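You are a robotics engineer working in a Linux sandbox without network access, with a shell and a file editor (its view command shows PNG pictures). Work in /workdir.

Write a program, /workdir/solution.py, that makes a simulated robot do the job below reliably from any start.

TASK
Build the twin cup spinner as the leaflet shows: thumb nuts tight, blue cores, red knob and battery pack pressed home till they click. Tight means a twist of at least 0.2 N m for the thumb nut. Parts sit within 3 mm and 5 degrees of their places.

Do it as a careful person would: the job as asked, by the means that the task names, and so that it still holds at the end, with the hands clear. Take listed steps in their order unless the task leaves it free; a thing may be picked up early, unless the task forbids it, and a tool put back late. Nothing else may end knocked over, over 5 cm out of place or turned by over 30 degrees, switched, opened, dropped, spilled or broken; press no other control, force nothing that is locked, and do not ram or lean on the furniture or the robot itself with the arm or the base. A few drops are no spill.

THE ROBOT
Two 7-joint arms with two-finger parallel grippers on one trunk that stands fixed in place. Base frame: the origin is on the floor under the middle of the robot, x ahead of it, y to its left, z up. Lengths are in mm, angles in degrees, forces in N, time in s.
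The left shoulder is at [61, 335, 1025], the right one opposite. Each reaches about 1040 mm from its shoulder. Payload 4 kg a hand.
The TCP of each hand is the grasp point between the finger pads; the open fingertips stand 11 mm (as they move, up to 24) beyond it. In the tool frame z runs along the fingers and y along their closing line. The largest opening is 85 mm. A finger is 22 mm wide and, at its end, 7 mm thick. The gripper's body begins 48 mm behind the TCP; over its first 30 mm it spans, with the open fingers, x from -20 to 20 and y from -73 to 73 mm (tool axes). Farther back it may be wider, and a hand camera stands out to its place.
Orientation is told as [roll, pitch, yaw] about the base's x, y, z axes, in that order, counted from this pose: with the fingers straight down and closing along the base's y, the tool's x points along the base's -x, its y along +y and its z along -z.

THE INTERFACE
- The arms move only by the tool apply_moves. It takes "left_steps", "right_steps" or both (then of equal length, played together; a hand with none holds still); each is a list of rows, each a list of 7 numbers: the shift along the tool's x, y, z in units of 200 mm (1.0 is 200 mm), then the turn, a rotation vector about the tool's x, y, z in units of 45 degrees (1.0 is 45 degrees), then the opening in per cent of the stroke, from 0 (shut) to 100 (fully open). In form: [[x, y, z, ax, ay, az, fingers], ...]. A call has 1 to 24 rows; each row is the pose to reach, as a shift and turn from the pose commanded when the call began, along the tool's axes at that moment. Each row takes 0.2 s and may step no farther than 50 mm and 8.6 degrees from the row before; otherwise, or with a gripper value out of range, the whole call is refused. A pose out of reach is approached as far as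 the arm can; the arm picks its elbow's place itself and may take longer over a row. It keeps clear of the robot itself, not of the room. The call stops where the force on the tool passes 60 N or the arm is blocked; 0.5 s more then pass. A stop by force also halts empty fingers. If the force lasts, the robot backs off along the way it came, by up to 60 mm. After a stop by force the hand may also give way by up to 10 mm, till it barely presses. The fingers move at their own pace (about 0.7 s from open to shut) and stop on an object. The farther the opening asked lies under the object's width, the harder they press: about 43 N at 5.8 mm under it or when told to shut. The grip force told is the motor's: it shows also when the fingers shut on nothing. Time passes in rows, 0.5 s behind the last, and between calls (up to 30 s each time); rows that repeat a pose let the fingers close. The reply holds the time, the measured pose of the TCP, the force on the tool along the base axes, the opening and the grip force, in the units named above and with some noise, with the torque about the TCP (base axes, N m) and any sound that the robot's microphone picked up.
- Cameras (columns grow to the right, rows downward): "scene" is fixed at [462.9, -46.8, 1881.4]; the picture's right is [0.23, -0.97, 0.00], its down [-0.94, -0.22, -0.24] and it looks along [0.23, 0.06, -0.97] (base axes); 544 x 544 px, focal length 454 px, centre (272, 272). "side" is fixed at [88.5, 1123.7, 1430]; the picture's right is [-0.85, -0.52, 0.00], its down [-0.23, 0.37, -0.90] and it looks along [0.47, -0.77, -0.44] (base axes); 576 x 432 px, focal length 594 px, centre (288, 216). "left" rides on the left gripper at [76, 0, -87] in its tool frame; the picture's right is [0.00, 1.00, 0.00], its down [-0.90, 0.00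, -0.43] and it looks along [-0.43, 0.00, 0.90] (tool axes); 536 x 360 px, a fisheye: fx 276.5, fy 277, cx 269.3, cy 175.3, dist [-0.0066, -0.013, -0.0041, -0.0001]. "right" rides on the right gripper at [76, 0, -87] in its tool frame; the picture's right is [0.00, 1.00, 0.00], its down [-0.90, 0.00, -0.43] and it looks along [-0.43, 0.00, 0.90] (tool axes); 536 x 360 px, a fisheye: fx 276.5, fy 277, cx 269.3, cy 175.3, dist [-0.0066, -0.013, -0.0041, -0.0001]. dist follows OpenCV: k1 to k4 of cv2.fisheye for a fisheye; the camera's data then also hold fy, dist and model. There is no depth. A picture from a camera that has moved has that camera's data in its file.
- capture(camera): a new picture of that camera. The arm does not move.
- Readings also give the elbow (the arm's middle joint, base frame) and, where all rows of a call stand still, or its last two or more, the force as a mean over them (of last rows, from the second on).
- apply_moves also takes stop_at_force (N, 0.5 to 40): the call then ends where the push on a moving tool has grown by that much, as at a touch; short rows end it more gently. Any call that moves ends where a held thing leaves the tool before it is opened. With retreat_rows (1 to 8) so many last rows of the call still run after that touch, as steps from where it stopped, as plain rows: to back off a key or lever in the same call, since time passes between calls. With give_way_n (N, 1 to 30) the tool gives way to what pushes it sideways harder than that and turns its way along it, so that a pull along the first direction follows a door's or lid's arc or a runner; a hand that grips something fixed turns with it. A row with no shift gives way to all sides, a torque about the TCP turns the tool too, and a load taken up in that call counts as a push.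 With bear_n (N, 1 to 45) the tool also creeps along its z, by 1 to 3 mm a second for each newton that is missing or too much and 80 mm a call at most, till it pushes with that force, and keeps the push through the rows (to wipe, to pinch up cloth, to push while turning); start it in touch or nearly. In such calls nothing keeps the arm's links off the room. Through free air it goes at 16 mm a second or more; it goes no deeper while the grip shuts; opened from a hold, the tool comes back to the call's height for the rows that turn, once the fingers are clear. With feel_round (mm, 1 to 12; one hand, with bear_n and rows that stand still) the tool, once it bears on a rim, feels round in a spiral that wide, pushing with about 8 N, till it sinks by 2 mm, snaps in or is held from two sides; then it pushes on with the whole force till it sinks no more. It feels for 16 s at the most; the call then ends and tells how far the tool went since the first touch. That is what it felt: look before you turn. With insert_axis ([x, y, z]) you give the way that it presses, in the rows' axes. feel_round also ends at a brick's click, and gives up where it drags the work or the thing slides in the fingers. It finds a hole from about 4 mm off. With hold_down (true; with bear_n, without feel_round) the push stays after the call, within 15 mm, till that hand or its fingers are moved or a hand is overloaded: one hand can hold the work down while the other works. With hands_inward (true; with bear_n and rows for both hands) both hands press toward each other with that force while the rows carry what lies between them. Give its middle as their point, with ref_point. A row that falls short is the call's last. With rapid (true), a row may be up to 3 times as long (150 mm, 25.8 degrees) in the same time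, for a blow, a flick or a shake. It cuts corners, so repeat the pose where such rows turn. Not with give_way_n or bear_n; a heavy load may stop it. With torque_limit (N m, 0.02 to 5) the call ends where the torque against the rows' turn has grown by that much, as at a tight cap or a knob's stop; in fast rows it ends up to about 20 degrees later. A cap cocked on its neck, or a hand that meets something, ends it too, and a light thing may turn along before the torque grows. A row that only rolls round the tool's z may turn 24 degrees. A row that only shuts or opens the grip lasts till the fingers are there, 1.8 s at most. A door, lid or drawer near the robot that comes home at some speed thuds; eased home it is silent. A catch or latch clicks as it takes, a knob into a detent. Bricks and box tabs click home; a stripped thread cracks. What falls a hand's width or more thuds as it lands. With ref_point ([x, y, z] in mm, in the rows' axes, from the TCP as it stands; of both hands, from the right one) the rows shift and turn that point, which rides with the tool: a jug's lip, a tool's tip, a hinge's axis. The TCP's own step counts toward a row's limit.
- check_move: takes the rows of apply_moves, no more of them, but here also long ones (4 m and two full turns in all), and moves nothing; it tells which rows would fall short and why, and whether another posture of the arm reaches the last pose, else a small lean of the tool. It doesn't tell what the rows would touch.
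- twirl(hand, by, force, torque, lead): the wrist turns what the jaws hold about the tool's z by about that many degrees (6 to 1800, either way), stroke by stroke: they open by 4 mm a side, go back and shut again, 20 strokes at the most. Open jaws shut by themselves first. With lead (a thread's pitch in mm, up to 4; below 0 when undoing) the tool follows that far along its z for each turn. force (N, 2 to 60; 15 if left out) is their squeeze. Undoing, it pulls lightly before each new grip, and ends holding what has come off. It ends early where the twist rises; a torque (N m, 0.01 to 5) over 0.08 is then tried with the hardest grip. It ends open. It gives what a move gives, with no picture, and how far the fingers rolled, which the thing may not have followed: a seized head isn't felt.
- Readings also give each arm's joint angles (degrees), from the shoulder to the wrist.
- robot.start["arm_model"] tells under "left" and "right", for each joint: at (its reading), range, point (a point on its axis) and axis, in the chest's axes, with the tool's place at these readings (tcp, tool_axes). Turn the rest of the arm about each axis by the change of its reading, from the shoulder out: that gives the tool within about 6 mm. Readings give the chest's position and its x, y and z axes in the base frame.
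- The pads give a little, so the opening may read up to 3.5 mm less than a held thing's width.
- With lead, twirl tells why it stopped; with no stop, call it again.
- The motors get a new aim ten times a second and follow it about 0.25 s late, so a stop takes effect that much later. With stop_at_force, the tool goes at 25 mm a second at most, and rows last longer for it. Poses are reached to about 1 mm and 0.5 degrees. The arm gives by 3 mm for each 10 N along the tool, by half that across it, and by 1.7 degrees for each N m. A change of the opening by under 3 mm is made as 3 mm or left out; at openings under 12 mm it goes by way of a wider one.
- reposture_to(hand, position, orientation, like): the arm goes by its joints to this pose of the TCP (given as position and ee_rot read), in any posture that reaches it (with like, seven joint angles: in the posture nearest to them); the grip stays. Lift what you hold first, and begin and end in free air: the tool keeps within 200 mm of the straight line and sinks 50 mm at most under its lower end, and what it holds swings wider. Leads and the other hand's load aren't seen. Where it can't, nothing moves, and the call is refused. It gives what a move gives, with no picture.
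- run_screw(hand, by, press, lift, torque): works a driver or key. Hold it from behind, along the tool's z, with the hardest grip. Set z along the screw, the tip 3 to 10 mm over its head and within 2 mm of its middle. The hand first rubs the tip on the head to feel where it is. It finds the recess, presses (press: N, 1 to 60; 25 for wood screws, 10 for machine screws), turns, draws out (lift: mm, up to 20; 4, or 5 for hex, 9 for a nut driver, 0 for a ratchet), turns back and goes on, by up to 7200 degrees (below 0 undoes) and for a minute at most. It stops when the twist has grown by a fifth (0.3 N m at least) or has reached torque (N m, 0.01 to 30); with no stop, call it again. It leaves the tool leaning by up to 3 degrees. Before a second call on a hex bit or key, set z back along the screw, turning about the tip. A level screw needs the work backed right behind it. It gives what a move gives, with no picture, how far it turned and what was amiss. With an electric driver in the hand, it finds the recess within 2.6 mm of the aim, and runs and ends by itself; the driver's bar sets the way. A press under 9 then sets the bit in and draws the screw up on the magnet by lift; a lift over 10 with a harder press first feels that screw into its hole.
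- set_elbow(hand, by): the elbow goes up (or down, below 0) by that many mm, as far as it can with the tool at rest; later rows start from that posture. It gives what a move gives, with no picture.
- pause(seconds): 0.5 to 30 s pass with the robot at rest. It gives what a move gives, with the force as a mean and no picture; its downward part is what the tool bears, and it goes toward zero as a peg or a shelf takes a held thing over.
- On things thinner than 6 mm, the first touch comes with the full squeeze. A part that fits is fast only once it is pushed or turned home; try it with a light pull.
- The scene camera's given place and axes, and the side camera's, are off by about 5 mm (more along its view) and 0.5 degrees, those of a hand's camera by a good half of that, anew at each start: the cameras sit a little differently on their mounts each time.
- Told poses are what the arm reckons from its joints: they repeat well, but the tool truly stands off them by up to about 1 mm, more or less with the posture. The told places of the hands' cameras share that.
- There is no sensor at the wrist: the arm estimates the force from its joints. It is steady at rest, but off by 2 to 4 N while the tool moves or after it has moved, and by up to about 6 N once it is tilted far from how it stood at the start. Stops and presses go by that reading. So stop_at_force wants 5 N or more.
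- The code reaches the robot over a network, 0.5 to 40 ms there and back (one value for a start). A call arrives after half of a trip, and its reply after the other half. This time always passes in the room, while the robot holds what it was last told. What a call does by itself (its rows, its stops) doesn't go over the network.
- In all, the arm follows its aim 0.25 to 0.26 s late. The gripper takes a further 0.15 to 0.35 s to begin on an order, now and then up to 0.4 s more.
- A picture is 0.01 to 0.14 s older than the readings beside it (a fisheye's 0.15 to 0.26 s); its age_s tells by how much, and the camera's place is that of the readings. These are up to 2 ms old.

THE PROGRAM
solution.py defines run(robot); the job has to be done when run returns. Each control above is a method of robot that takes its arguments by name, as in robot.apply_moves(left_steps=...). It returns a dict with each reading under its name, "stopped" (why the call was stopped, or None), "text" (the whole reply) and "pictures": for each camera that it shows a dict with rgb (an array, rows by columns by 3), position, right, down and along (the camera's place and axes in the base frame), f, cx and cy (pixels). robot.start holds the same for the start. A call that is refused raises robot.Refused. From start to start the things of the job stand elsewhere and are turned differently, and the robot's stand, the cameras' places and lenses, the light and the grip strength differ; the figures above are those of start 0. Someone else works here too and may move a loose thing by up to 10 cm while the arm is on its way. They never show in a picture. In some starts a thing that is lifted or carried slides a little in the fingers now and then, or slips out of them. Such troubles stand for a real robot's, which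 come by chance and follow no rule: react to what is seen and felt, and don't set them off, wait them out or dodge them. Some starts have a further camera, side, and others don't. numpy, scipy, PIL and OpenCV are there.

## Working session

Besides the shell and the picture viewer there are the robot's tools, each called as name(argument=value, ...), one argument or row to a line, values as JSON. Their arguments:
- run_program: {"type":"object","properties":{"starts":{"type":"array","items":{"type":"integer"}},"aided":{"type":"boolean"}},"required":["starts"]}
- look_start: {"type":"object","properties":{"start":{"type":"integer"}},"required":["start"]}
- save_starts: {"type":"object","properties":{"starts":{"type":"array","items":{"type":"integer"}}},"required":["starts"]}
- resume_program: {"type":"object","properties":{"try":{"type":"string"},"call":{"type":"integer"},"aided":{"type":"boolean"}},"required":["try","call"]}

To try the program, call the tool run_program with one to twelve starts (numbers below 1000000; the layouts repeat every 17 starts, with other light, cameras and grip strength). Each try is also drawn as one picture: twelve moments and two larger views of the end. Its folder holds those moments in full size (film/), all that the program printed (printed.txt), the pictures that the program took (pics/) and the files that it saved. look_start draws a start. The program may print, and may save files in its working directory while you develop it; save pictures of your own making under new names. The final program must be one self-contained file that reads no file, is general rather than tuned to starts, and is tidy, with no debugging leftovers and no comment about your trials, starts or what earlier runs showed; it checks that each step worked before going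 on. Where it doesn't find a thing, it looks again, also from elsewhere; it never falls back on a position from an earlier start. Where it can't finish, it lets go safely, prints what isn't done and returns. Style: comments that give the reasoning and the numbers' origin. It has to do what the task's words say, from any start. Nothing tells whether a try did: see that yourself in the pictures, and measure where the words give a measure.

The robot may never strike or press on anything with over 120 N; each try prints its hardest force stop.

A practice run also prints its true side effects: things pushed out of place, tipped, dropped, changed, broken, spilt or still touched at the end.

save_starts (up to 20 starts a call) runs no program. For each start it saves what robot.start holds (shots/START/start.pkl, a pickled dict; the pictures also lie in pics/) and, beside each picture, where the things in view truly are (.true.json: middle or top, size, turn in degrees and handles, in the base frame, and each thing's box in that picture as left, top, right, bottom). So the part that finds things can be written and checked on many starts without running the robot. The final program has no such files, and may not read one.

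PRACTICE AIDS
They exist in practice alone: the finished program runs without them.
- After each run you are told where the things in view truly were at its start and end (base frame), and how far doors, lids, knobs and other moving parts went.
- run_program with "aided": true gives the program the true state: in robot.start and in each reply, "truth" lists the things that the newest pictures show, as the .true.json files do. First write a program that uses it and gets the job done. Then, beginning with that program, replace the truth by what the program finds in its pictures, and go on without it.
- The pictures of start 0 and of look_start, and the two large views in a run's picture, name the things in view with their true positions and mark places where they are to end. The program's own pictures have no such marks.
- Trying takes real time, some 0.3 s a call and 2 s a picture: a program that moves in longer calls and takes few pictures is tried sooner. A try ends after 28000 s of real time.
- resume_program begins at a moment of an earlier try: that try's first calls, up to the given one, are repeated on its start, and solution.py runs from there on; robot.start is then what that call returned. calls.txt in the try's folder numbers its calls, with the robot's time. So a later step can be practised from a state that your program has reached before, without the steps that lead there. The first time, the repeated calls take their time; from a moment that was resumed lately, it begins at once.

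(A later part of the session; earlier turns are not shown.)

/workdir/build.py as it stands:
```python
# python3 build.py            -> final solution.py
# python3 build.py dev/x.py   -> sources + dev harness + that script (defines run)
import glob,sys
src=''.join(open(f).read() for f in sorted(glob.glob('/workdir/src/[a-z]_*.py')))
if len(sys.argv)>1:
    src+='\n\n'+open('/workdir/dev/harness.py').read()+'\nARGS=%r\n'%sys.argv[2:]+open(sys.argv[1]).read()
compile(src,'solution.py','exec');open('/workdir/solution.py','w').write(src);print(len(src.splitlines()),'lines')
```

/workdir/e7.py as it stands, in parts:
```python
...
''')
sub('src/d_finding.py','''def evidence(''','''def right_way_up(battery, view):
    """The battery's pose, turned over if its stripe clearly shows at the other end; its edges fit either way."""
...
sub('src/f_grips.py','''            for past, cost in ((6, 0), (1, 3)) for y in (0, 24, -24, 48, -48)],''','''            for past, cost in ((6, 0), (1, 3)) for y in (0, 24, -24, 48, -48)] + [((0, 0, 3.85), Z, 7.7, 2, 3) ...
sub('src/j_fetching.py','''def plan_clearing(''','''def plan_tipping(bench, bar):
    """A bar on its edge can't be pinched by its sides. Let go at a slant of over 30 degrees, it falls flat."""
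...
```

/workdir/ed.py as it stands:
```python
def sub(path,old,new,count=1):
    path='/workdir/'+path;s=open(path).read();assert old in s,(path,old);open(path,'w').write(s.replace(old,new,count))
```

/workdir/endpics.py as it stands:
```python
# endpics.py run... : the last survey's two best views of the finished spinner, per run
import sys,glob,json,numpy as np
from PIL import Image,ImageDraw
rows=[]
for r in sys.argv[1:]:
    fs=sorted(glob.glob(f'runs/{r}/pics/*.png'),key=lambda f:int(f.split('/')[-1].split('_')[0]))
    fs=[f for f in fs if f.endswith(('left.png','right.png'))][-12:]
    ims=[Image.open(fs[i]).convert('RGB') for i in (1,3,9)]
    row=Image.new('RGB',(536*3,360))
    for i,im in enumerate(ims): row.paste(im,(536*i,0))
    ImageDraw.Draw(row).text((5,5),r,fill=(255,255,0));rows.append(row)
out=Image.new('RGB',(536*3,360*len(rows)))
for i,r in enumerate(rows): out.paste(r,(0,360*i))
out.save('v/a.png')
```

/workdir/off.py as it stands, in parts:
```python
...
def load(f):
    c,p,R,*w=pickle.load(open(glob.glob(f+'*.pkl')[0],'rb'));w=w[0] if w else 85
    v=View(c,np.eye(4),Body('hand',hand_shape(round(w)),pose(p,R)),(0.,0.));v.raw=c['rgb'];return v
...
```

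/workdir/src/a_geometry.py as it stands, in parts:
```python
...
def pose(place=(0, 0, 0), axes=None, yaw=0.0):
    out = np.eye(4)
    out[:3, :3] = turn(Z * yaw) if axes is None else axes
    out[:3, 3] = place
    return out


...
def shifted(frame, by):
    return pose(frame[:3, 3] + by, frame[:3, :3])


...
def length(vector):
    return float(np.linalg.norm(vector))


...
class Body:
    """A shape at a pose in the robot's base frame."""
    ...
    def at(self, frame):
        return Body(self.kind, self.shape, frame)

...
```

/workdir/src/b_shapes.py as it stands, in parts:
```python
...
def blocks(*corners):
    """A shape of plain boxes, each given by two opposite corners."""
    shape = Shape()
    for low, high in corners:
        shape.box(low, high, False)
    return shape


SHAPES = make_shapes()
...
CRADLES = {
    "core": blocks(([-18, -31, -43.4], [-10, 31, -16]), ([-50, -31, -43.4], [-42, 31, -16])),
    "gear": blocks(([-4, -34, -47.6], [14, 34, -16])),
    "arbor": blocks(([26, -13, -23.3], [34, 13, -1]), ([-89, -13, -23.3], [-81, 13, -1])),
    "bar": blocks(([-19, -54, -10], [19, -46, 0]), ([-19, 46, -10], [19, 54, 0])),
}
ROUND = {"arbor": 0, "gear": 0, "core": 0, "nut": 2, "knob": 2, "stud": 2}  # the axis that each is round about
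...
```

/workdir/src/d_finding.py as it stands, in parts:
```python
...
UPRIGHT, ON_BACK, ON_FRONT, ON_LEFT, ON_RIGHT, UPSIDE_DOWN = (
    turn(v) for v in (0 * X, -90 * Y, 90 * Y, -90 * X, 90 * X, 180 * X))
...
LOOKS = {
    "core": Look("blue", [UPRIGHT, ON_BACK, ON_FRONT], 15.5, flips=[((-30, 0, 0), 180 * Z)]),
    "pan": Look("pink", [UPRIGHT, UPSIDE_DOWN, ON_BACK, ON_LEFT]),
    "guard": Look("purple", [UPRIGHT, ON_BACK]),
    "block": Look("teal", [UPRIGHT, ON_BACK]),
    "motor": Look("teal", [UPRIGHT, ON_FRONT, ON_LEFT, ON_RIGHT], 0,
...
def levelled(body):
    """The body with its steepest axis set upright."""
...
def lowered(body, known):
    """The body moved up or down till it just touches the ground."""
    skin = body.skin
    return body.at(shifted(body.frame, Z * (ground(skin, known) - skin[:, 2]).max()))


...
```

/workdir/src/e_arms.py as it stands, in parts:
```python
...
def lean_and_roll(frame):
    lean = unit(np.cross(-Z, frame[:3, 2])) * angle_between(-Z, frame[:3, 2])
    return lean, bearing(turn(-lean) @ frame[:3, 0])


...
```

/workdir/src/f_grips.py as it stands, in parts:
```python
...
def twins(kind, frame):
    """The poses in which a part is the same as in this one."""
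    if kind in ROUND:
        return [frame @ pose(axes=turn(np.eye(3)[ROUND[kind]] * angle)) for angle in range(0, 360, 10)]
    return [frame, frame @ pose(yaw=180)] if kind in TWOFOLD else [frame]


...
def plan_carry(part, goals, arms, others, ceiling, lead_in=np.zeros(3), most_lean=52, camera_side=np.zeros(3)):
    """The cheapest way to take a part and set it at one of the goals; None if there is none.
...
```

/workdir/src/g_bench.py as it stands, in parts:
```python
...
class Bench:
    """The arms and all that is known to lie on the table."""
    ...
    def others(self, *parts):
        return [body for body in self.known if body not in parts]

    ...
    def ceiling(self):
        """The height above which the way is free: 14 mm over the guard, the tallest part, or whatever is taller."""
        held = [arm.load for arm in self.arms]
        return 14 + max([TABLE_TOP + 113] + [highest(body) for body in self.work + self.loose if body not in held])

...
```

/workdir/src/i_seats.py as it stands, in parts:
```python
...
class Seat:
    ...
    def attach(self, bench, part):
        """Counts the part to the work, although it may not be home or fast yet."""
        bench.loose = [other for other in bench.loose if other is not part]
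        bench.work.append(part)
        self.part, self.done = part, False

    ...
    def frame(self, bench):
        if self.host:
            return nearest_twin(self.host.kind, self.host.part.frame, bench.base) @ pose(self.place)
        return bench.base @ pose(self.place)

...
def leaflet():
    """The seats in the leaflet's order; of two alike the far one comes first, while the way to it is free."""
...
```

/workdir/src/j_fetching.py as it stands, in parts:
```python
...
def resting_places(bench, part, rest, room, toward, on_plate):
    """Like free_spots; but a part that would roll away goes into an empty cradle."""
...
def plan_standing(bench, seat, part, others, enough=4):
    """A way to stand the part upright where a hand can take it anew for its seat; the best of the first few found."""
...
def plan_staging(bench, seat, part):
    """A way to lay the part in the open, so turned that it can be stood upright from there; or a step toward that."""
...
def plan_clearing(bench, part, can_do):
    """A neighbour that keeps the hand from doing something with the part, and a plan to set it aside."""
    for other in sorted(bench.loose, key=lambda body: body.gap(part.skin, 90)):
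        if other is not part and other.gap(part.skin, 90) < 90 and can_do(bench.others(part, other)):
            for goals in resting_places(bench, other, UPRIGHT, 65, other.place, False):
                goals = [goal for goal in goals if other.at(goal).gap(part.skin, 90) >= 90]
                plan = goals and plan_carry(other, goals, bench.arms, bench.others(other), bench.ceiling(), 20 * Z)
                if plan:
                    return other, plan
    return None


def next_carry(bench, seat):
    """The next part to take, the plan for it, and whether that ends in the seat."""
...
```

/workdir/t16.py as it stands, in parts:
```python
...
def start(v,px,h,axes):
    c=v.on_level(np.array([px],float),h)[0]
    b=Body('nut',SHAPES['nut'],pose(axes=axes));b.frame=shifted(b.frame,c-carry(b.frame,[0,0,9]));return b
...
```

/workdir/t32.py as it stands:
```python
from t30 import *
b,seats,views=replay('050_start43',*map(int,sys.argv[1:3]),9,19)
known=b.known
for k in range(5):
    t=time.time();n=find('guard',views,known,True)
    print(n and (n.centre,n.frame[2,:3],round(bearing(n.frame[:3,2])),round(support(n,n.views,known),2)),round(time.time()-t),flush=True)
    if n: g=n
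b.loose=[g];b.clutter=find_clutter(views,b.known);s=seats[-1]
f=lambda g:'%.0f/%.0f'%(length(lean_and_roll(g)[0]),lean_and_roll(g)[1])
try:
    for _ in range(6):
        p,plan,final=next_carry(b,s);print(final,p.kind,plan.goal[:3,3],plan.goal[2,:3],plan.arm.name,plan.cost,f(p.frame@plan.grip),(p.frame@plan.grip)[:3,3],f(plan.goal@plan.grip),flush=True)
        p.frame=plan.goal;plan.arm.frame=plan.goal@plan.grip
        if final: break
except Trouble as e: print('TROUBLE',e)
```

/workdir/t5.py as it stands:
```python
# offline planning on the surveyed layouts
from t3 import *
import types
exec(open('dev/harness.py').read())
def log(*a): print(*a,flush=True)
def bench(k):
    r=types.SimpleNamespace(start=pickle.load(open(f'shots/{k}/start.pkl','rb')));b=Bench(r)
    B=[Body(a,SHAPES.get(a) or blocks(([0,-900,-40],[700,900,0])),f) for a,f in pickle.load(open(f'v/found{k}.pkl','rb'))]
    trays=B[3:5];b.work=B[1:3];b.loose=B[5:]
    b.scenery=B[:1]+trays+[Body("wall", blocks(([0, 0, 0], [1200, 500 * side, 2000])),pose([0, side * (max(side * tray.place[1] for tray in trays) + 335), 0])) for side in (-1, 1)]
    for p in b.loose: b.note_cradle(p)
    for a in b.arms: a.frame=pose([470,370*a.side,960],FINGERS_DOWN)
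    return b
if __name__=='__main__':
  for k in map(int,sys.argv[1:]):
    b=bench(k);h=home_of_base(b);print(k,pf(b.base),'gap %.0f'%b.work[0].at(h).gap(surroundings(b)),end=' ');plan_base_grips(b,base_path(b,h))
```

```bash
cd /workdir && export OMP_NUM_THREADS=1 && cat > t33.py <<'EOF'
from t5 import *
def state(run,k,done):
    r=types.SimpleNamespace(start=pickle.load(open(f'shots/{k}/start.pkl','rb')));b=Bench(r)
    W,S,L,C=pickle.load(open(f'v/state_{run}.pkl','rb'))
    b.work=[Body(a,SHAPES[a],f) for a,f in W[:2]];seats=leaflet()
    for s,(a,f) in zip(seats,W[2:]): s.attach(b,Body(a,SHAPES[a],f))
    b.loose=[Body(a,SHAPES[a],f) for a,f in L];b.clutter=C
    for a,f,c in S:
        sh=CRADLES[c[0]] if a=='cradle' else blocks(([0,-900,-40],[700,900,0])) if a=='table' else blocks(([0,0,0],[1200,500*np.sign(f[1,3]),2000])) if a=='wall' else SHAPES[a]
        b.scenery.append(Body(a,sh,f))
    for a in b.arms: a.frame=a.perch
    return b,seats
f=lambda g:'%.0f/%.0f'%(length(lean_and_roll(g)[0]),lean_and_roll(g)[1])
def dry(b,s):
  try:
    for _ in range(8):
        t=time.time();p,plan,final=next_carry(b,s);print(final,p.kind,plan.goal[:3,3],plan.goal[2,:3],plan.arm.name,round(plan.cost,1),f(p.frame@plan.grip),f(plan.goal@plan.grip),plan.take_opening,round(time.time()-t),flush=True)
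        p.frame=plan.goal if final or ROUND.get(p.kind)==0 else lowered(levelled(p.at(plan.goal)),b.known).frame;plan.arm.frame=plan.goal@plan.grip
        if final: break
  except Trouble as e: print('TROUBLE',e)
if __name__=='__main__':
    b,seats=state('050_start41',7,11);s=seats[11];nut=b.loose[-1]
    print([(x.kind,x.place) for x in b.scenery])
    p=plan_carry(nut,[shifted(nut.frame,5*Z)],b.arms,b.others(nut),b.ceiling());print('lift',p and (p.cost,f(nut.frame@p.grip),p.take_opening))
    for o in b.loose[:2]:
        p=plan_carry(nut,[shifted(nut.frame,5*Z)],b.arms,b.others(nut,o),b.ceiling());print('lift without',o.centre,p and (p.cost,f(nut.frame@p.grip),p.take_opening))
    print(plan_standing(b,s,nut,b.others(nut)),plan_staging(b,s,nut))
    dry(b,s)
EOF
python3 t33.py; grep -n "CRADLES" -A8 src/b_shapes.py; grep -n "def hand_shape" -A28 src/b_shapes.py
```

```text
[('table', array([498.,   0., 740.])), ('tray', array([ 702.62, -234.78,  748.  ])), ('tray', array([722.98, 411.69, 748.  ])), ('wall', array([  0.  , 746.69,   0.  ])), ('wall', array([  -0.  , -569.78,   -0.  ])), ('cradle', array([738.42, 322.17, 790.97])), ('cradle', array([724.99, 441.56, 790.89])), ('cradle', array([ 628.02, -189.59,  795.48])), ('cradle', array([ 627.9 , -125.26,  795.56]))]
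plan nut NONE 0.9s
lift None
plan nut NONE 0.7s
lift without [735.13 351.94 790.97] None
plan nut left cost 4.8 w 25.3 open 39/33 at [-0.26 -0.05 10.48] | lean 10 roll -40 far 671 | lean 10 roll -40 far 672 0.6s
lift without [721.43 471.3  790.89] (np.float64(4.828276256040394), '10/-40', 39.3)
None None
TROUBLE no grip on the nut serves
101:CRADLES = {
102-    "core": blocks(([-18, -31, -43.4], [-10, 31, -16]), ([-50, -31, -43.4], [-42, 31, -16])),
103-    "gear": blocks(([-4, -34, -47.6], [14, 34, -16])),
104-    "arbor": blocks(([26, -13, -23.3], [34, 13, -1]), ([-89, -13, -23.3], [-81, 13, -1])),
105-    "bar": blocks(([-19, -54, -10], [19, -46, 0]), ([-19, 46, -10], [19, 54, 0])),
106-}
107-ROUND = {"arbor": 0, "gear": 0, "core": 0, "nut": 2, "knob": 2, "stud": 2}  # the axis that each is round about
108-TWOFOLD = ("pan", "block", "bar", "battery", "guard", "tray")  # the same after half a turn about z
109-WIDEST = 85.1
118:def hand_shape(opening, whole=False):
119-    """The gripper in the tool's axes at an opening in whole mm; whole adds the cameras and the wrist."""
120-    s, tip, half, shut = Shape(), tip_reach(opening), opening / 2 + 0.15, 1 - opening / WIDEST
121-    knuckle = [62.1 - 6.6 * shut ** 2, -87.6 + 23.8 * shut]  # where the outer link meets its crank
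122-    for side in (-1, 1):
123-        s.box([-11, side * half, tip - 38], [11, side * (half + 6.8), tip - (0 if whole else 3)], False)
124-        if not whole:
125-            s.box([-8.5, side * half, tip - 4], [8.5, side * (half + 6.8), tip], False)
126-        s.box([-8, side * (half + 6), tip - 38], [8, side * (half + 14), tip - 11], False)
127-        s.box([-19.5, side * (half + 1), tip - 62], [19.5, side * (half + 15), tip - 41], False)
128-        s.box([-14, side * half, tip - 62], [14, side * (half + 32), tip - 43], False)
129-        s.box([-19.5, side * min(half, 8), -80], [19.5, side * (half + 12), tip - 55], False)
130-        for y, z in np.linspace([half + 25.7, tip - 51], knuckle, 4)[1:]:
131-            s.box([-14, side * 20, z - 8], [14, side * (y + 7), z + 10], False)
132-    s.box([-30, -38, -150], [30, 38, -62], False)
133-    if whole:
134-        s.box([30, -17, -128], [102, 17, -78], False)
135-        s.box([30, -48, -165], [82, 48, -130], False)
136-        s.box([-57, -24, -114], [-30, 24, -68], False)
137-        s.rod(2, [0, 0, -355], 270, 47, False)
138-    return s
139-
140-
141-def pad_edges(opening):
142-    """The edges of the finger pads that the hand's own camera sees."""
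143-    s, tip, half = Shape(0.8), tip_reach(opening), opening / 2 + 0.15
144-    s.box([0, 0, -61], [1, 1, -60], False)
145-    for side in (-1, 1):
146-        s.line([-11, side * half, tip - 6], [-11, side * half, tip - 33])
```

```bash
cd /workdir && export OMP_NUM_THREADS=1 && cat > /tmp/e.py <<'EOF'
from ed import sub
sub('src/j_fetching.py','''            for goals in resting_places(bench, other, UPRIGHT, 65, other.place, False):
''','''            # One that would roll away is stood on its end if no cradle is free.
            rests = LOOKS[other.kind].rests if ROUND.get(other.kind) == 0 else [UPRIGHT]
            for goals in itertools.chain(*(resting_places(bench, other, rest, 65, other.place, False)
                                           for rest in rests)):
''')
EOF
PYTHONPATH=.:$PYTHONPATH python3 /tmp/e.py; cat > t34.py <<'EOF'
from t33 import *
import t5;t5.log=lambda *a:None
b,seats=state('050_start41',7,11)
for s in seats[11:16]:
    print('--',s.kind,flush=True);dry(b,s)
    p=min((p for p in b.loose if p.kind==s.kind),key=lambda p:length(p.place-s.frame(b)[:3,3]));p.frame=s.frame(b);s.attach(b,p)
EOF
cat t19.py | head -20; (timeout 100 python3 t19.py 3 11 > v/t19.txt 2>&1 &); timeout 100 python3 t34.py | grep -v "^plan"; cat v/t19.txt
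```

```text
from t4 import *
def rep(k):
    vs,known=cached(k);old=[Body(a,SHAPES[a],f) for a,f in pickle.load(open(f'v/oldfound/found{k}.pkl','rb')) if a in LOOKS];t=time.time();out=str(k);lo=(9,'');pen=(99,'')
    for kind in LOOKS:
        for n in range([s.kind for s in leaflet()].count(kind)):
            b=find(kind,vs,known)
            if b is None: out+=f' | {kind} NONE';continue
            nv=facing(vs,b,known);lo=min(lo,(round(max(colour_share(v,b,known) for v in nv),2),kind));pen=min(pen,(round(min([o.gap(b.skin) for o in known if o.kind in LOOKS]+[30]),1),kind))
            known.append(b)
            if not any(alike(b,o) for o in old if o.kind==kind): out+=' | %s differs %s up %.2f sup %.2f'%(kind,b.centre.round(),b.frame[2,2],support(b,nv,known))
    print(out,'least share',*lo,'least gap',*pen,'%.0fs'%(time.time()-t),flush=True)
for k in map(int,sys.argv[1:]): rep(k)
-- nut
False core [607.69 396.   807.9 ] [1. 0. 0.] left 9.7 40/97 50/90 69.9 3
3 least share 0.79 motor least gap 7.3 nut 35s
11 least share 0.78 motor least gap 14.5 battery 28s
```

```bash
cd /workdir && export OMP_NUM_THREADS=1 && (timeout 400 python3 t34.py > v/t34.txt 2>&1 &); sleep 45; cat v/t34.txt | cut -c1-150 | head -30; wc -l v/t34.txt
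```

```text
-- nut
False core [607.69 396.   807.9 ] [1. 0. 0.] left 9.7 40/97 50/90 69.9 2
2 v/t34.txt
```

```bash
cd /workdir && export OMP_NUM_THREADS=1 && cat > t35.py <<'EOF'
from t33 import *
import t5;t5.log=lambda *a:None
b,seats=state('050_start41',7,11);s=seats[11];nut=b.loose[-1]
p,plan,final=next_carry(b,s);p.frame=plan.goal
others=b.others(nut)
def T(name,fn):
    t=time.time();r=fn();print(name,r and (r.goal[:3,3],r.goal[2,:3],r.arm.name,round(r.cost,1),f(nut.frame@r.grip),f(r.goal@r.grip)),'%.1fs'%(time.time()-t),flush=True);return r
T('lift',lambda:plan_carry(nut,[shifted(nut.frame,5*Z)],b.arms,others,b.ceiling()))
T('stand',lambda:plan_standing(b,s,nut,others))
for rest in (UPSIDE_DOWN,ON_BACK):
  for stops in itertools.islice(resting_places(b,nut,rest,45,np.array([670,-100,0]),False),3):
    for stop in sorted(stops,key=lambda s:s[0,2])[:2]:
        print(stop[:3,3],stop[:3,2],end=' ')
        T('lay',lambda:plan_carry(nut,twins('nut',shifted(stop,4.5*Z)),b.arms,others,b.ceiling(),20*Z))
EOF
timeout 50 python3 t35.py; cat v/t34.txt
```

```text
lift (array([760.55, 434.91, 766.7 ]), array([-0.,  0., -1.]), 'left', np.float64(4.8), '10/-40', '10/-40') 0.6s
stand None 0.4s
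[723.85 -84.   753.9 ] [-0.  0. -1.] lay None 1.0s
[723.85 -84.   753.9 ] [-0. -0. -1.] lay None 1.2s
[ 735.46 -132.    761.9 ] [-0.  0. -1.] lay (array([ 735.46, -132.  ,  766.4 ]), array([ 0., -0., -1.]), 'left', np.float64(12.7), '40/-60', '40/-70') 0.9s
[ 735.46 -132.    761.9 ] [-0. -0. -1.] lay (array([ 735.46, -132.  ,  766.4 ]), array([ 0., -0., -1.]), 'left', np.float64(12.7), '40/-60', '40/-70') 1.0s
[ 723.85 -168.    761.9 ] [-0.  0. -1.] lay (array([ 723.85, -168.  ,  766.4 ]), array([ 0., -0., -1.]), 'left', np.float64(13.9), '40/-60', '40/-60') 1.1s
[ 723.85 -168.    761.9 ] [-0. -0. -1.] lay (array([ 723.85, -168.  ,  766.4 ]), array([ 0., -0., -1.]), 'left', np.float64(13.9), '40/-60', '40/-60') 1.1s
[730.8 -84.  752.8] [-1.  0.  0.] lay None 0.0s
[729.87 -80.53 752.8 ] [-0.87 -0.5   0.  ] lay None 0.0s
[ 742.41 -132.    760.8 ] [-1.  0.  0.] lay None 0.0s
[ 741.48 -128.53  760.8 ] [-0.87 -0.5   0.  ] lay None 0.0s
[729.87 -51.48 752.8 ] [-0.87  0.5   0.  ] lay None 0.0s
[727.32 -54.02 752.8 ] [-0.5   0.87  0.  ] lay None 0.0s
-- nut
False core [607.69 396.   807.9 ] [1. 0. 0.] left 9.7 40/97 50/90 69.9 2
```

```bash
cd /workdir && export OMP_NUM_THREADS=1 && cat > t36.py <<'EOF'
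from t33 import *
import t5;t5.log=lambda *a:None
b,seats=state('050_start41',7,11);s=seats[11];nut=b.loose[-1]
p,plan,final=next_carry(b,s);p.frame=plan.goal
others=b.others(nut)
def lay(a,stop): return plan_carry(nut.at(a),twins('nut',shifted(stop,4.5*Z)),b.arms,others,b.ceiling(),20*Z)
mid=pose([735.46,-132,761.9],nut.frame[:3,:3])
for stops in itertools.islice(resting_places(b,nut,ON_BACK,45,np.array([670,-100,0]),False),2):
    for stop in sorted(stops,key=lambda s:s[0,2]):
        t=time.time();a=lay(nut.frame,stop);c=lay(mid,stop);t1=time.time();d=plan_standing(b,s,nut.at(stop),others,1)
        print(stop[:3,3],stop[:3,2],'direct',a and round(a.cost),'via mid',c and round(c.cost),'serves',d and round(d.cost),'%.1f %.1f'%(t1-t,time.time()-t1),flush=True)
EOF
timeout 40 python3 t36.py; cat v/t34.txt
```

```text
[730.8 -84.  752.8] [-1.  0.  0.] direct None via mid None serves None 0.0 8.5
[729.87 -80.53 752.8 ] [-0.87 -0.5   0.  ] direct None via mid None serves None 0.0 5.5
[729.87 -87.48 752.8 ] [-0.87  0.5   0.  ] direct None via mid None serves None 0.0 13.9
[727.32 -77.98 752.8 ] [-0.5  -0.87  0.  ] direct None via mid None serves None 0.9 6.9
-- nut
False core [607.69 396.   807.9 ] [1. 0. 0.] left 9.7 40/97 50/90 69.9 2
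```

```bash
cd /workdir && export OMP_NUM_THREADS=1 && cat > t36.py <<'EOF'
from t33 import *
import t5;t5.log=lambda *a:None
b,seats=state('050_start41',7,11);s=seats[11];nut=b.loose[-1]
p,plan,final=next_carry(b,s);p.frame=plan.goal
others=b.others(nut)
def lay(a,stop): return plan_carry(nut.at(a),twins('nut',shifted(stop,4.5*Z)),b.arms,others,b.ceiling(),20*Z)
for room in (90,70,45,25): print(room,[tuple(st[0][:2,3].round().astype(int).tolist()) for st in itertools.islice(resting_places(b,nut,ON_BACK,room,np.array([670,-100,0]),False),25)],flush=True)
up=list(itertools.islice(resting_places(b,nut,UPRIGHT,22,s.frame(b)[:3,3],True),25));print([tuple(st[0][:2,3].round().astype(int).tolist()) for st in up],flush=True)
EOF
timeout 40 python3 t36.py; cat v/t34.txt
```

```text
90 [(777, -84), (777, -132), (777, -168), (800, -48), (812, -144), (777, -204), (824, -84), (812, -180), (812, -12), (777, -240), (812, -216), (812, 24), (732, -270), (800, 60), (812, -252), (777, -288), (846, -261), (812, 96), (812, 132), (800, 168), (835, 180), (800, 204), (835, 216)]
70 [(754, -84), (766, -132), (766, -168), (777, -48), (800, -84), (800, -144), (766, -204), (789, -12), (800, -180), (824, -48), (754, -240), (835, -132), (789, 24), (800, -216), (847, -84), (835, -168), (824, 0), (709, -270), (789, -252), (835, -204), (789, 60), (824, 36), (754, -288), (835, -240), (707, -309)]
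45 [(731, -84), (742, -132), (720, -42), (731, -168), (766, -72), (766, -36), (777, -144), (766, -180), (800, -84), (731, -216), (766, 0), (800, -48), (812, -132), (812, -168), (800, -12), (777, -216), (697, -246), (835, -72), (766, 36), (754, -252), (812, -204), (835, -36), (800, 24), (847, -144), (673, -276)]
25 [(697, -78), (719, -132), (742, -72), (707, -165), (731, -36), (754, -144), (777, -84), (742, -180), (777, -48), (789, -132), (742, 0), (719, -216), (789, -168), (777, -12), (812, -72), (777, -204), (812, -36), (742, 36), (662, -246), (824, -144), (719, -252), (777, 24), (754, -240), (824, -180), (812, 0)]
[(666, -60), (724, 72), (724, -36), (735, 36), (735, 0), (735, 108), (724, -72), (724, 144), (538, 276), (770, 24), (759, -48), (770, 60), (724, 180), (712, -132), (770, -12), (770, 96), (759, -84), (759, 156), (596, 288), (701, -168), (724, 216), (538, 312), (805, 36), (805, 0), (747, -144)]
-- nut
False core [607.69 396.   807.9 ] [1. 0. 0.] left 9.7 40/97 50/90 69.9 2
False nut [ 747.08 -144.    766.4 ] [-0. -0. -1.] left 12.5 40/120 40/110 39.3 131
```

```bash
cd /workdir && export OMP_NUM_THREADS=1 && cat v/t34.txt; python3 build.py; diff bak/solution_049.py solution.py; python3 -m pyflakes solution.py 2>&1 | head; awk 'length>120' solution.py | wc -l; for d in runs/04[89]_* runs/050_*; do echo $d $(stat -c '%y' $d/solution.py | cut -c12-19) $(stat -c '%y' $d/printed.txt | cut -c12-19) $(stat -c '%y' $d/film.png | cut -c12-19) $(wc -l < $d/calls.txt); done
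```

```text
-- nut
False core [607.69 396.   807.9 ] [1. 0. 0.] left 9.7 40/97 50/90 69.9 2
False nut [ 747.08 -144.    766.4 ] [-0. -0. -1.] left 12.5 40/120 40/110 39.3 131
2524 lines
698,699c698,700
<         # Parts lie on or near the trays, which are 260 mm wide.
<         sides = [body.place[1] + reach for body in known if body.kind == "tray" for reach in (-260, 260)]
---
>         # Parts lie on or near the trays, which are 260 mm wide; a fallen one may be as far out as the table's end.
>         reach = 375 if anyhow else 260
>         sides = [body.place[1] + side * reach for body in known if body.kind == "tray" for side in (-1, 1)]
767c768,770
<     seeds = seeds[CHANCE.integers(len(seeds), size=count)]
---
>     # A fallen guard is a frame round an empty middle, so its trials aim between several rays of its colour.
>     pooled = 6 if kind == "guard" and loose else 1
>     seeds = seeds[CHANCE.integers(len(seeds), size=(count, pooled))].mean(1)
938c941,943
<         best = max(best, (evidence(free, views, known, 0.6), free), key=lambda pair: pair[0])
---
>         # An upright nut sunk by its 4 mm hub looks like one that lies hub up; but nothing is inside the ground.
>         if free.skin[:, 2].min() > ground(free.skin, known).min() - 3:
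>             best = max(best, (evidence(free, views, known, 0.6), free), key=lambda pair: pair[0])
2055c2060,2063
<             for goals in resting_places(bench, other, UPRIGHT, 65, other.place, False):
---
>             # One that would roll away is stood on its end if no cradle is free.
>             rests = LOOKS[other.kind].rests if ROUND.get(other.kind) == 0 else [UPRIGHT]
>             for goals in itertools.chain(*(resting_places(bench, other, rest, 65, other.place, False)
>                                            for rest in rests)):
python3.13: No module named pyflakes
0
runs/048_start36 19:03:38 19:30:40 00:00:00 775
runs/049_start39 19:36:56 20:37:04 00:00:00 833
runs/049_start40 19:36:57 20:36:37 00:00:00 810
runs/049_start53 19:36:57 20:39:10 00:00:00 830
runs/050_start41 20:43:34 21:31:26 00:00:00 678
runs/050_start42 20:43:36 21:46:52 00:00:00 782
runs/050_start43 20:43:34 22:31:30 00:00:00 1469
runs/050_start44 20:43:35 21:42:31 00:00:00 833
```

```bash
cd /workdir && export OMP_NUM_THREADS=1 && cat > /tmp/e.py <<'EOF'
from ed import sub
sub('src/d_finding.py','reach = 375 if anyhow else 260','reach = 340 if anyhow else 260')
EOF
PYTHONPATH=.:$PYTHONPATH python3 /tmp/e.py; timeout 60 python3 t32.py 1509 1533; cat v/t34.txt; python3 build.py; python3 -c "import solution; print('ok')"
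```

```text
(array([ 785.95, -445.98,  752.67]), array([ 1.,  0., -0.]), -87, np.float64(0.78)) 1
(array([ 785.95, -445.97,  752.66]), array([ 1.,  0., -0.]), -87, np.float64(0.78)) 1
(array([ 785.95, -445.98,  752.67]), array([ 1.,  0., -0.]), -87, np.float64(0.78)) 1
(array([ 785.94, -445.98,  752.68]), array([ 1.,  0., -0.]), -87, np.float64(0.78)) 2
(array([ 785.95, -445.98,  752.67]), array([ 1.,  0., -0.]), -87, np.float64(0.78)) 2
False guard [685.04 -55.5  760.9 ] [1. 0. 0.] right 4.242825236441015 0/93 [ 697.14 -433.87  772.13] 0/90
False guard [ 637.36 -120.    748.  ] [0. 0. 1.] right 12.204738445734186 40/90 [ 597.14 -105.58  778.87] 50/120
True guard [600.51  54.69 756.3 ] [0. 0. 1.] right 0.7189278517251473 0/30 [ 637.36 -120.    863.99] 0/0
-- nut
False core [607.69 396.   807.9 ] [1. 0. 0.] left 9.7 40/97 50/90 69.9 2
False nut [ 747.08 -144.    766.4 ] [-0. -0. -1.] left 12.5 40/120 40/110 39.3 131
2524 lines
ok
```

```bash
cd /workdir && export OMP_NUM_THREADS=1 && cp solution.py bak/solution_051.py && cp -r src bak/src_051 && python3 endpics.py 050_start42 050_start44; cat runs/050_start42/printed.txt runs/050_start44/printed.txt; cat v/t34.txt
```

```text
The spinner is built.
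Setback: the pan is not where it was seen
Setback: the bar is not where it was seen
The spinner is built.
-- nut
False core [607.69 396.   807.9 ] [1. 0. 0.] left 9.7 40/97 50/90 69.9 2
False nut [ 747.08 -144.    766.4 ] [-0. -0. -1.] left 12.5 40/120 40/110 39.3 131
```

View /workdir/v/a.png

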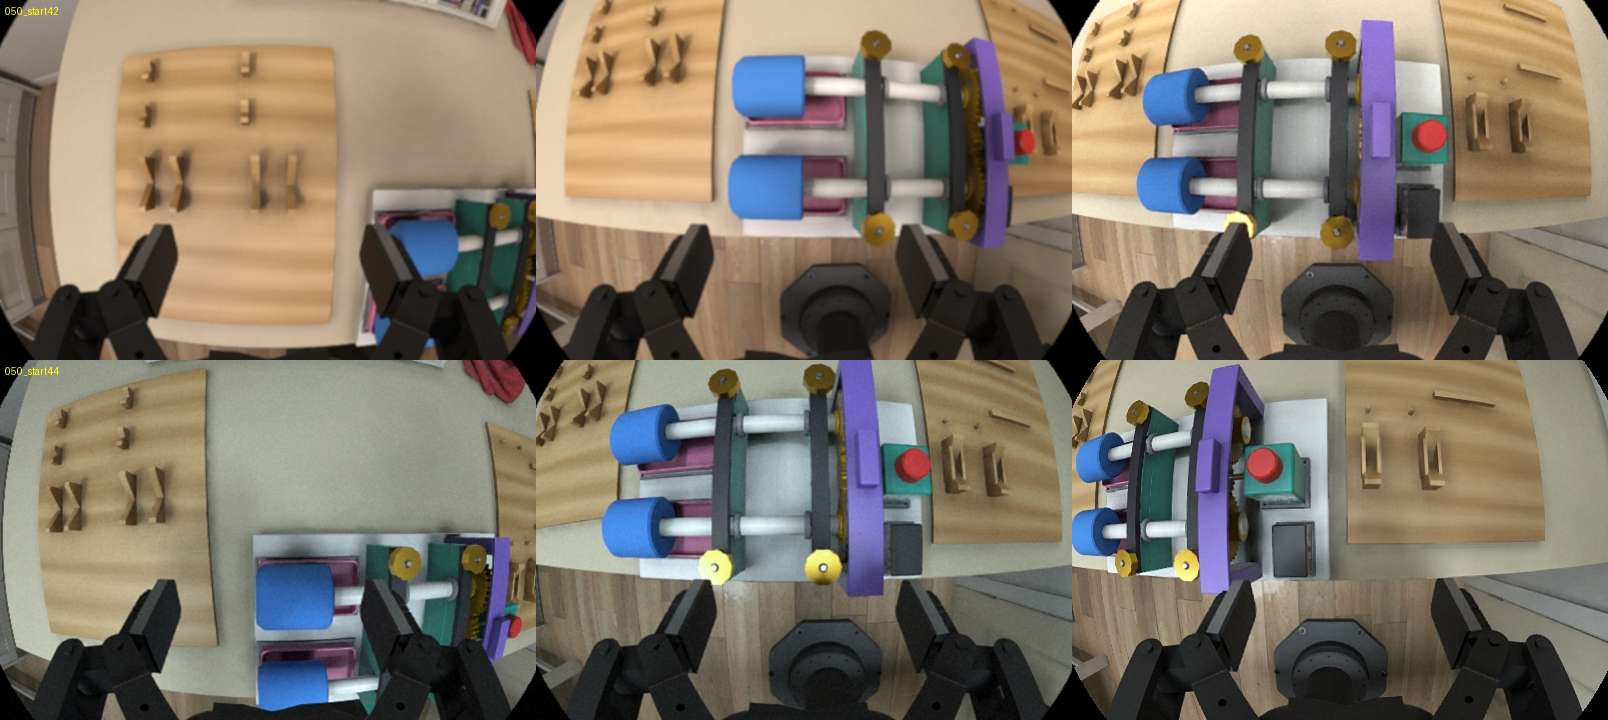

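run_program(
  starts=[45,46],
)

```text
start 45: the program ran to its end; ended at 1564 s after 821 calls; force stops 0; side effects: none; picture: runs/051_start45/film.png
truly, at the start (base frame, mm): spinner base middle [700.0, -22.0, 790.0], turned -93.0 degrees; pink drip pan middle [663.0, 404.0, 757.0], turned -91.0 degrees; bearing block middle [763.0, -230.0, 778.0], turned -90.0 degrees; clamp bar middle [763.0, -330.0, 762.0], turned -90.0 degrees; white arbor middle [817.0, 336.0, 771.0], turned -114.0 degrees; yellow gear middle [628.0, -237.0, 796.0], turned 93.0 degrees; pink drip pan middle [660.0, 274.0, 757.0], turned -91.0 degrees; bearing block middle [763.0, -280.0, 778.0], turned -90.0 degrees; clamp bar middle [763.0, -377.0, 762.0], turned -90.0 degrees; white arbor middle [872.0, 335.0, 771.0], turned -112.0 degrees; yellow gear middle [628.0, -302.0, 796.0], turned 93.0 degrees; spinner motor middle [592.0, -464.0, 791.0], turned 126.0 degrees; gear guard middle [765.0, -435.0, 801.0], turned -90.0 degrees; blue cup core middle [743.0, 398.0, 792.0], turned 120.0 degrees; blue cup core middle [740.0, 278.0, 792.0], turned 117.0 degrees; thumb nut middle [733.0, 212.0, 755.0], turned 58.0 degrees
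truly, at the end (base frame, mm): spinner base middle [597.0, 15.0, 790.0], turned -90.0 degrees; pink drip pan middle [554.0, 120.0, 765.0], turned -90.0 degrees; bearing block middle [598.0, 50.0, 786.0], turned -90.0 degrees; clamp bar middle [597.0, 49.0, 820.0], turned -90.0 degrees; white arbor middle [553.0, 38.0, 808.0], turned 0.0 degrees; yellow gear middle [641.0, -61.0, 807.0], turned -179.0 degrees; pink drip pan middle [644.0, 118.0, 765.0], turned -90.0 degrees; bearing block middle [597.0, -31.0, 786.0], turned -90.0 degrees; clamp bar middle [597.0, -30.0, 820.0], turned -90.0 degrees; white arbor middle [642.0, 37.0, 808.0], turned 0.0 degrees; yellow gear middle [552.0, -60.0, 807.0], turned 177.0 degrees; spinner motor middle [597.0, -85.0, 799.0], turned -90.0 degrees; gear guard middle [597.0, -60.0, 809.0], turned -91.0 degrees; blue cup core middle [553.0, 139.0, 808.0], turned 1.0 degrees; blue cup core middle [643.0, 139.0, 808.0], turned 0.0 degrees; thumb nut middle [673.0, -31.0, 831.0], turned -45.0 degrees
Setback: the pan is not where it was seen
The spinner is built.

start 46: the program ran to its end; ended at 1543 s after 821 calls; force stops 0; side effects: none; picture: runs/051_start46/film.png
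truly, at the start (base frame, mm): spinner base middle [724.0, -13.0, 790.0], turned -176.0 degrees; pink drip pan middle [615.0, 376.0, 757.0], turned -84.0 degrees; bearing block middle [767.0, -215.0, 778.0], turned -87.0 degrees; clamp bar middle [772.0, -315.0, 762.0], turned -87.0 degrees; white arbor middle [777.0, 329.0, 771.0], turned -103.0 degrees; yellow gear middle [633.0, -229.0, 796.0], turned 98.0 degrees; pink drip pan middle [630.0, 247.0, 757.0], turned -84.0 degrees; bearing block middle [770.0, -265.0, 778.0], turned -87.0 degrees; clamp bar middle [774.0, -362.0, 762.0], turned -87.0 degrees; white arbor middle [831.0, 335.0, 771.0], turned -103.0 degrees; yellow gear middle [636.0, -294.0, 796.0], turned 98.0 degrees; spinner motor middle [622.0, -402.0, 791.0], turned 129.0 degrees; gear guard middle [779.0, -420.0, 801.0], turned -87.0 degrees; blue cup core middle [695.0, 380.0, 792.0], turned 124.0 degrees; blue cup core middle [709.0, 261.0, 792.0], turned 123.0 degrees; thumb nut middle [548.0, 393.0, 755.0], turned -84.0 degrees
truly, at the end (base frame, mm): spinner base middle [601.0, -8.0, 790.0], turned -90.0 degrees; pink drip pan middle [557.0, 95.0, 765.0], turned -90.0 degrees; bearing block middle [601.0, 27.0, 786.0], turned -90.0 degrees; clamp bar middle [601.0, 28.0, 820.0], turned -90.0 degrees; white arbor middle [556.0, 15.0, 808.0], turned 0.0 degrees; yellow gear middle [646.0, -83.0, 807.0], turned -4.0 degrees; pink drip pan middle [646.0, 96.0, 765.0], turned -90.0 degrees; bearing block middle [602.0, -53.0, 786.0], turned -90.0 degrees; clamp bar middle [601.0, -52.0, 820.0], turned -90.0 degrees; white arbor middle [646.0, 14.0, 808.0], turned 0.0 degrees; yellow gear middle [557.0, -83.0, 807.0], turned 0.0 degrees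; spinner motor middle [601.0, -108.0, 799.0], turned -90.0 degrees; gear guard middle [601.0, -83.0, 809.0], turned -90.0 degrees; blue cup core middle [556.0, 117.0, 808.0], turned 177.0 degrees; blue cup core middle [647.0, 116.0, 808.0], turned 178.0 degrees; thumb nut middle [677.0, 27.0, 831.0], turned -147.0 degrees
Setback: the nut is not where it was seen
The spinner is built.
```

```bash
cd /workdir && export OMP_NUM_THREADS=1; cat v/t34.txt; cat chk.py; python3 endpics.py 051_start45 051_start46
```

```text
-- nut
False core [607.69 396.   807.9 ] [1. 0. 0.] left 9.7 40/97 50/90 69.9 2
False nut [ 747.08 -144.    766.4 ] [-0. -0. -1.] left 12.5 40/120 40/110 39.3 131
False nut [704.09 -90.02 757.3 ] [0.87 0.5  0.  ] right 15.5 50/-60 41/-56 39.3 149
False nut [ 741.48 -135.47  765.3 ] [0.98 0.17 0.  ] right 1.0 0/-60 10/-30 39.3 87
False nut [758.69 -48.   740.  ] [0. 0. 1.] right 12.9 41/154 50/70 30.3 12
True nut [523.22  31.69 824.5 ] [-0. -0.  1.] right 2.5 10/30 10/50 39.3 1
-- gear
True gear [644.19  13.68 808.2 ] [-0. -0.  1.] right -1.0 0/90 0/90 76.5 1
-- gear
True gear [554.19  13.84 808.2 ] [-0. -0.  1.] right -1.0 0/91 0/90 76.5 0
-- core
True core [644.46 171.28 808.2 ] [-0. -0.  1.] left -0.7 0/-84 0/-90 69.9 0
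-- core
False core [724.99 441.56 790.89] [0. 0. 1.] left 7.3 50/90 40/97 69.9 1
True core [554.46 171.44 808.2 ] [-0. -0.  1.] left -0.5 0/-83 0/-90 69.9 0
# chk.py: reads a "truly, at the end" line from stdin, prints offsets from the nominal places in the base's axes
import sys,re,numpy as np
NOM={'pink drip pan':[(-103.9,s*45,765) for s in(1,-1)],'bearing block':[(-35,0,786),(45,0,786)],'clamp bar':[(-35,0,820),(45,0,820)],
'white arbor':[(-22.8,s*45,808) for s in(1,-1)],'yellow gear':[(74.8,s*45,808) for s in(1,-1)],'spinner motor':[(99.8,0,799)],'gear guard':[(75.4,0,809)],
'blue cup core':[(-124.8,s*45,808) for s in(1,-1)],'thumb nut':[(x,s*76,831) for x in(-35,45) for s in(1,-1)]}
for line in sys.stdin:
    it=re.findall(r'(?:: |; )([a-z ]+) middle \[([^\]]+)\], turned (\S+)',line)
    if not it: continue
    b=np.array(eval(it[0][1]));a=np.radians(float(it[0][2]));R=np.array([[np.cos(a),np.sin(a),0],[-np.sin(a),np.cos(a),0],[0,0,1]]);out=[]
    for k,p,t in it[1:]:
        q=R@(np.array(eval(p))-[b[0],b[1],0]);d=min((q-n for n in NOM[k]),key=np.linalg.norm);out.append('%s %.1f'%(k.split()[-1],np.linalg.norm(d))+(str(np.round(d,1)) if np.linalg.norm(d)>2 else ''))
    print(', '.join(out))
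```

View /workdir/v/a.png

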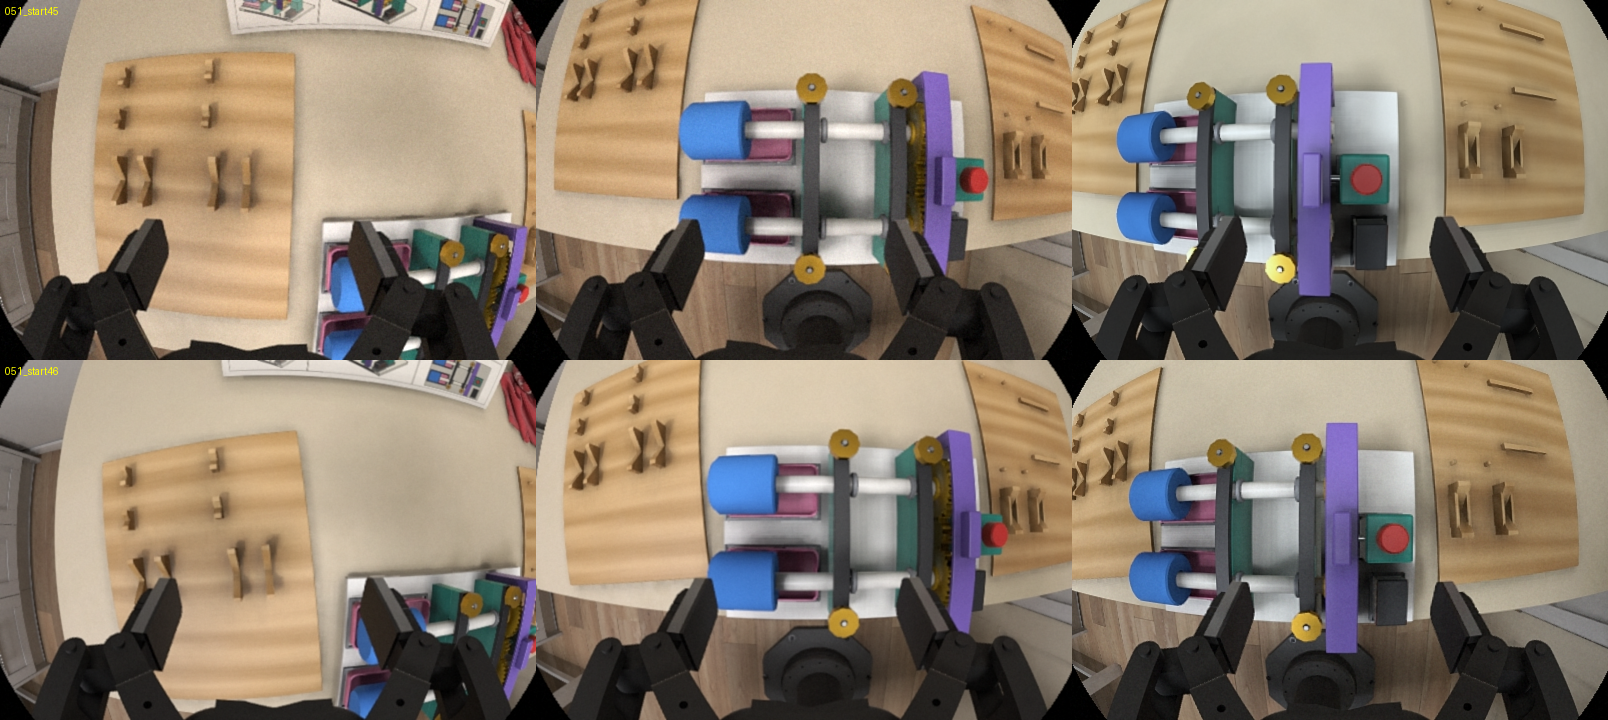

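```bash
cd /workdir && python3 chk.py <<'EOF'
truly, at the end (base frame, mm): spinner base middle [597.0, 15.0, 790.0], turned -90.0 degrees; pink drip pan middle [554.0, 120.0, 765.0], turned -90.0 degrees; bearing block middle [598.0, 50.0, 786.0], turned -90.0 degrees; clamp bar middle [597.0, 49.0, 820.0], turned -90.0 degrees; white arbor middle [553.0, 38.0, 808.0], turned 0.0 degrees; yellow gear middle [641.0, -61.0, 807.0], turned -179.0 degrees; pink drip pan middle [644.0, 118.0, 765.0], turned -90.0 degrees; bearing block middle [597.0, -31.0, 786.0], turned -90.0 degrees; clamp bar middle [597.0, -30.0, 820.0], turned -90.0 degrees; white arbor middle [642.0, 37.0, 808.0], turned 0.0 degrees; yellow gear middle [552.0, -60.0, 807.0], turned 177.0 degrees; spinner motor middle [597.0, -85.0, 799.0], turned -90.0 degrees; gear guard middle [597.0, -60.0, 809.0], turned -91.0 degrees; blue cup core middle [553.0, 139.0, 808.0], turned 1.0 degrees; blue cup core middle [643.0, 139.0, 808.0], turned 0.0 degrees; thumb nut middle [673.0, -31.0, 831.0], turned -45.0 degrees
truly, at the end (base frame, mm): spinner base middle [601.0, -8.0, 790.0], turned -90.0 degrees; pink drip pan middle [557.0, 95.0, 765.0], turned -90.0 degrees; bearing block middle [601.0, 27.0, 786.0], turned -90.0 degrees; clamp bar middle [601.0, 28.0, 820.0], turned -90.0 degrees; white arbor middle [556.0, 15.0, 808.0], turned 0.0 degrees; yellow gear middle [646.0, -83.0, 807.0], turned -4.0 degrees; pink drip pan middle [646.0, 96.0, 765.0], turned -90.0 degrees; bearing block middle [602.0, -53.0, 786.0], turned -90.0 degrees; clamp bar middle [601.0, -52.0, 820.0], turned -90.0 degrees; white arbor middle [646.0, 14.0, 808.0], turned 0.0 degrees; yellow gear middle [557.0, -83.0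, 807.0], turned 0.0 degrees; spinner motor middle [601.0, -108.0, 799.0], turned -90.0 degrees; gear guard middle [601.0, -83.0, 809.0], turned -90.0 degrees; blue cup core middle [556.0, 117.0, 808.0], turned 177.0 degrees; blue cup core middle [647.0, 116.0, 808.0], turned 178.0 degrees; thumb nut middle [677.0, 27.0, 831.0], turned -147.0 degrees
EOF
cmp solution.py runs/051_start45/solution.py && cmp solution.py runs/051_start46/solution.py && echo same; grep -n "open(\|pickle\|truth\|imwrite" solution.py | head
```

```text
pan 2.3[-1.1  2.   0. ], block 1.0, bar 1.0, arbor 1.0, gear 1.9, pan 2.2[0.9 2.  0. ], block 1.0, bar 0.0, arbor 0.8, gear 1.0, motor 0.2, guard 0.4, core 1.3, core 1.3, nut 1.0
pan 1.3, block 0.0, bar 1.0, arbor 0.2, gear 1.0, pan 0.1, block 1.0, bar 1.0, arbor 0.8, gear 1.4, motor 0.2, guard 0.4, core 0.2, core 1.3, nut 0.0
same
1878:    def is_open(self):
```

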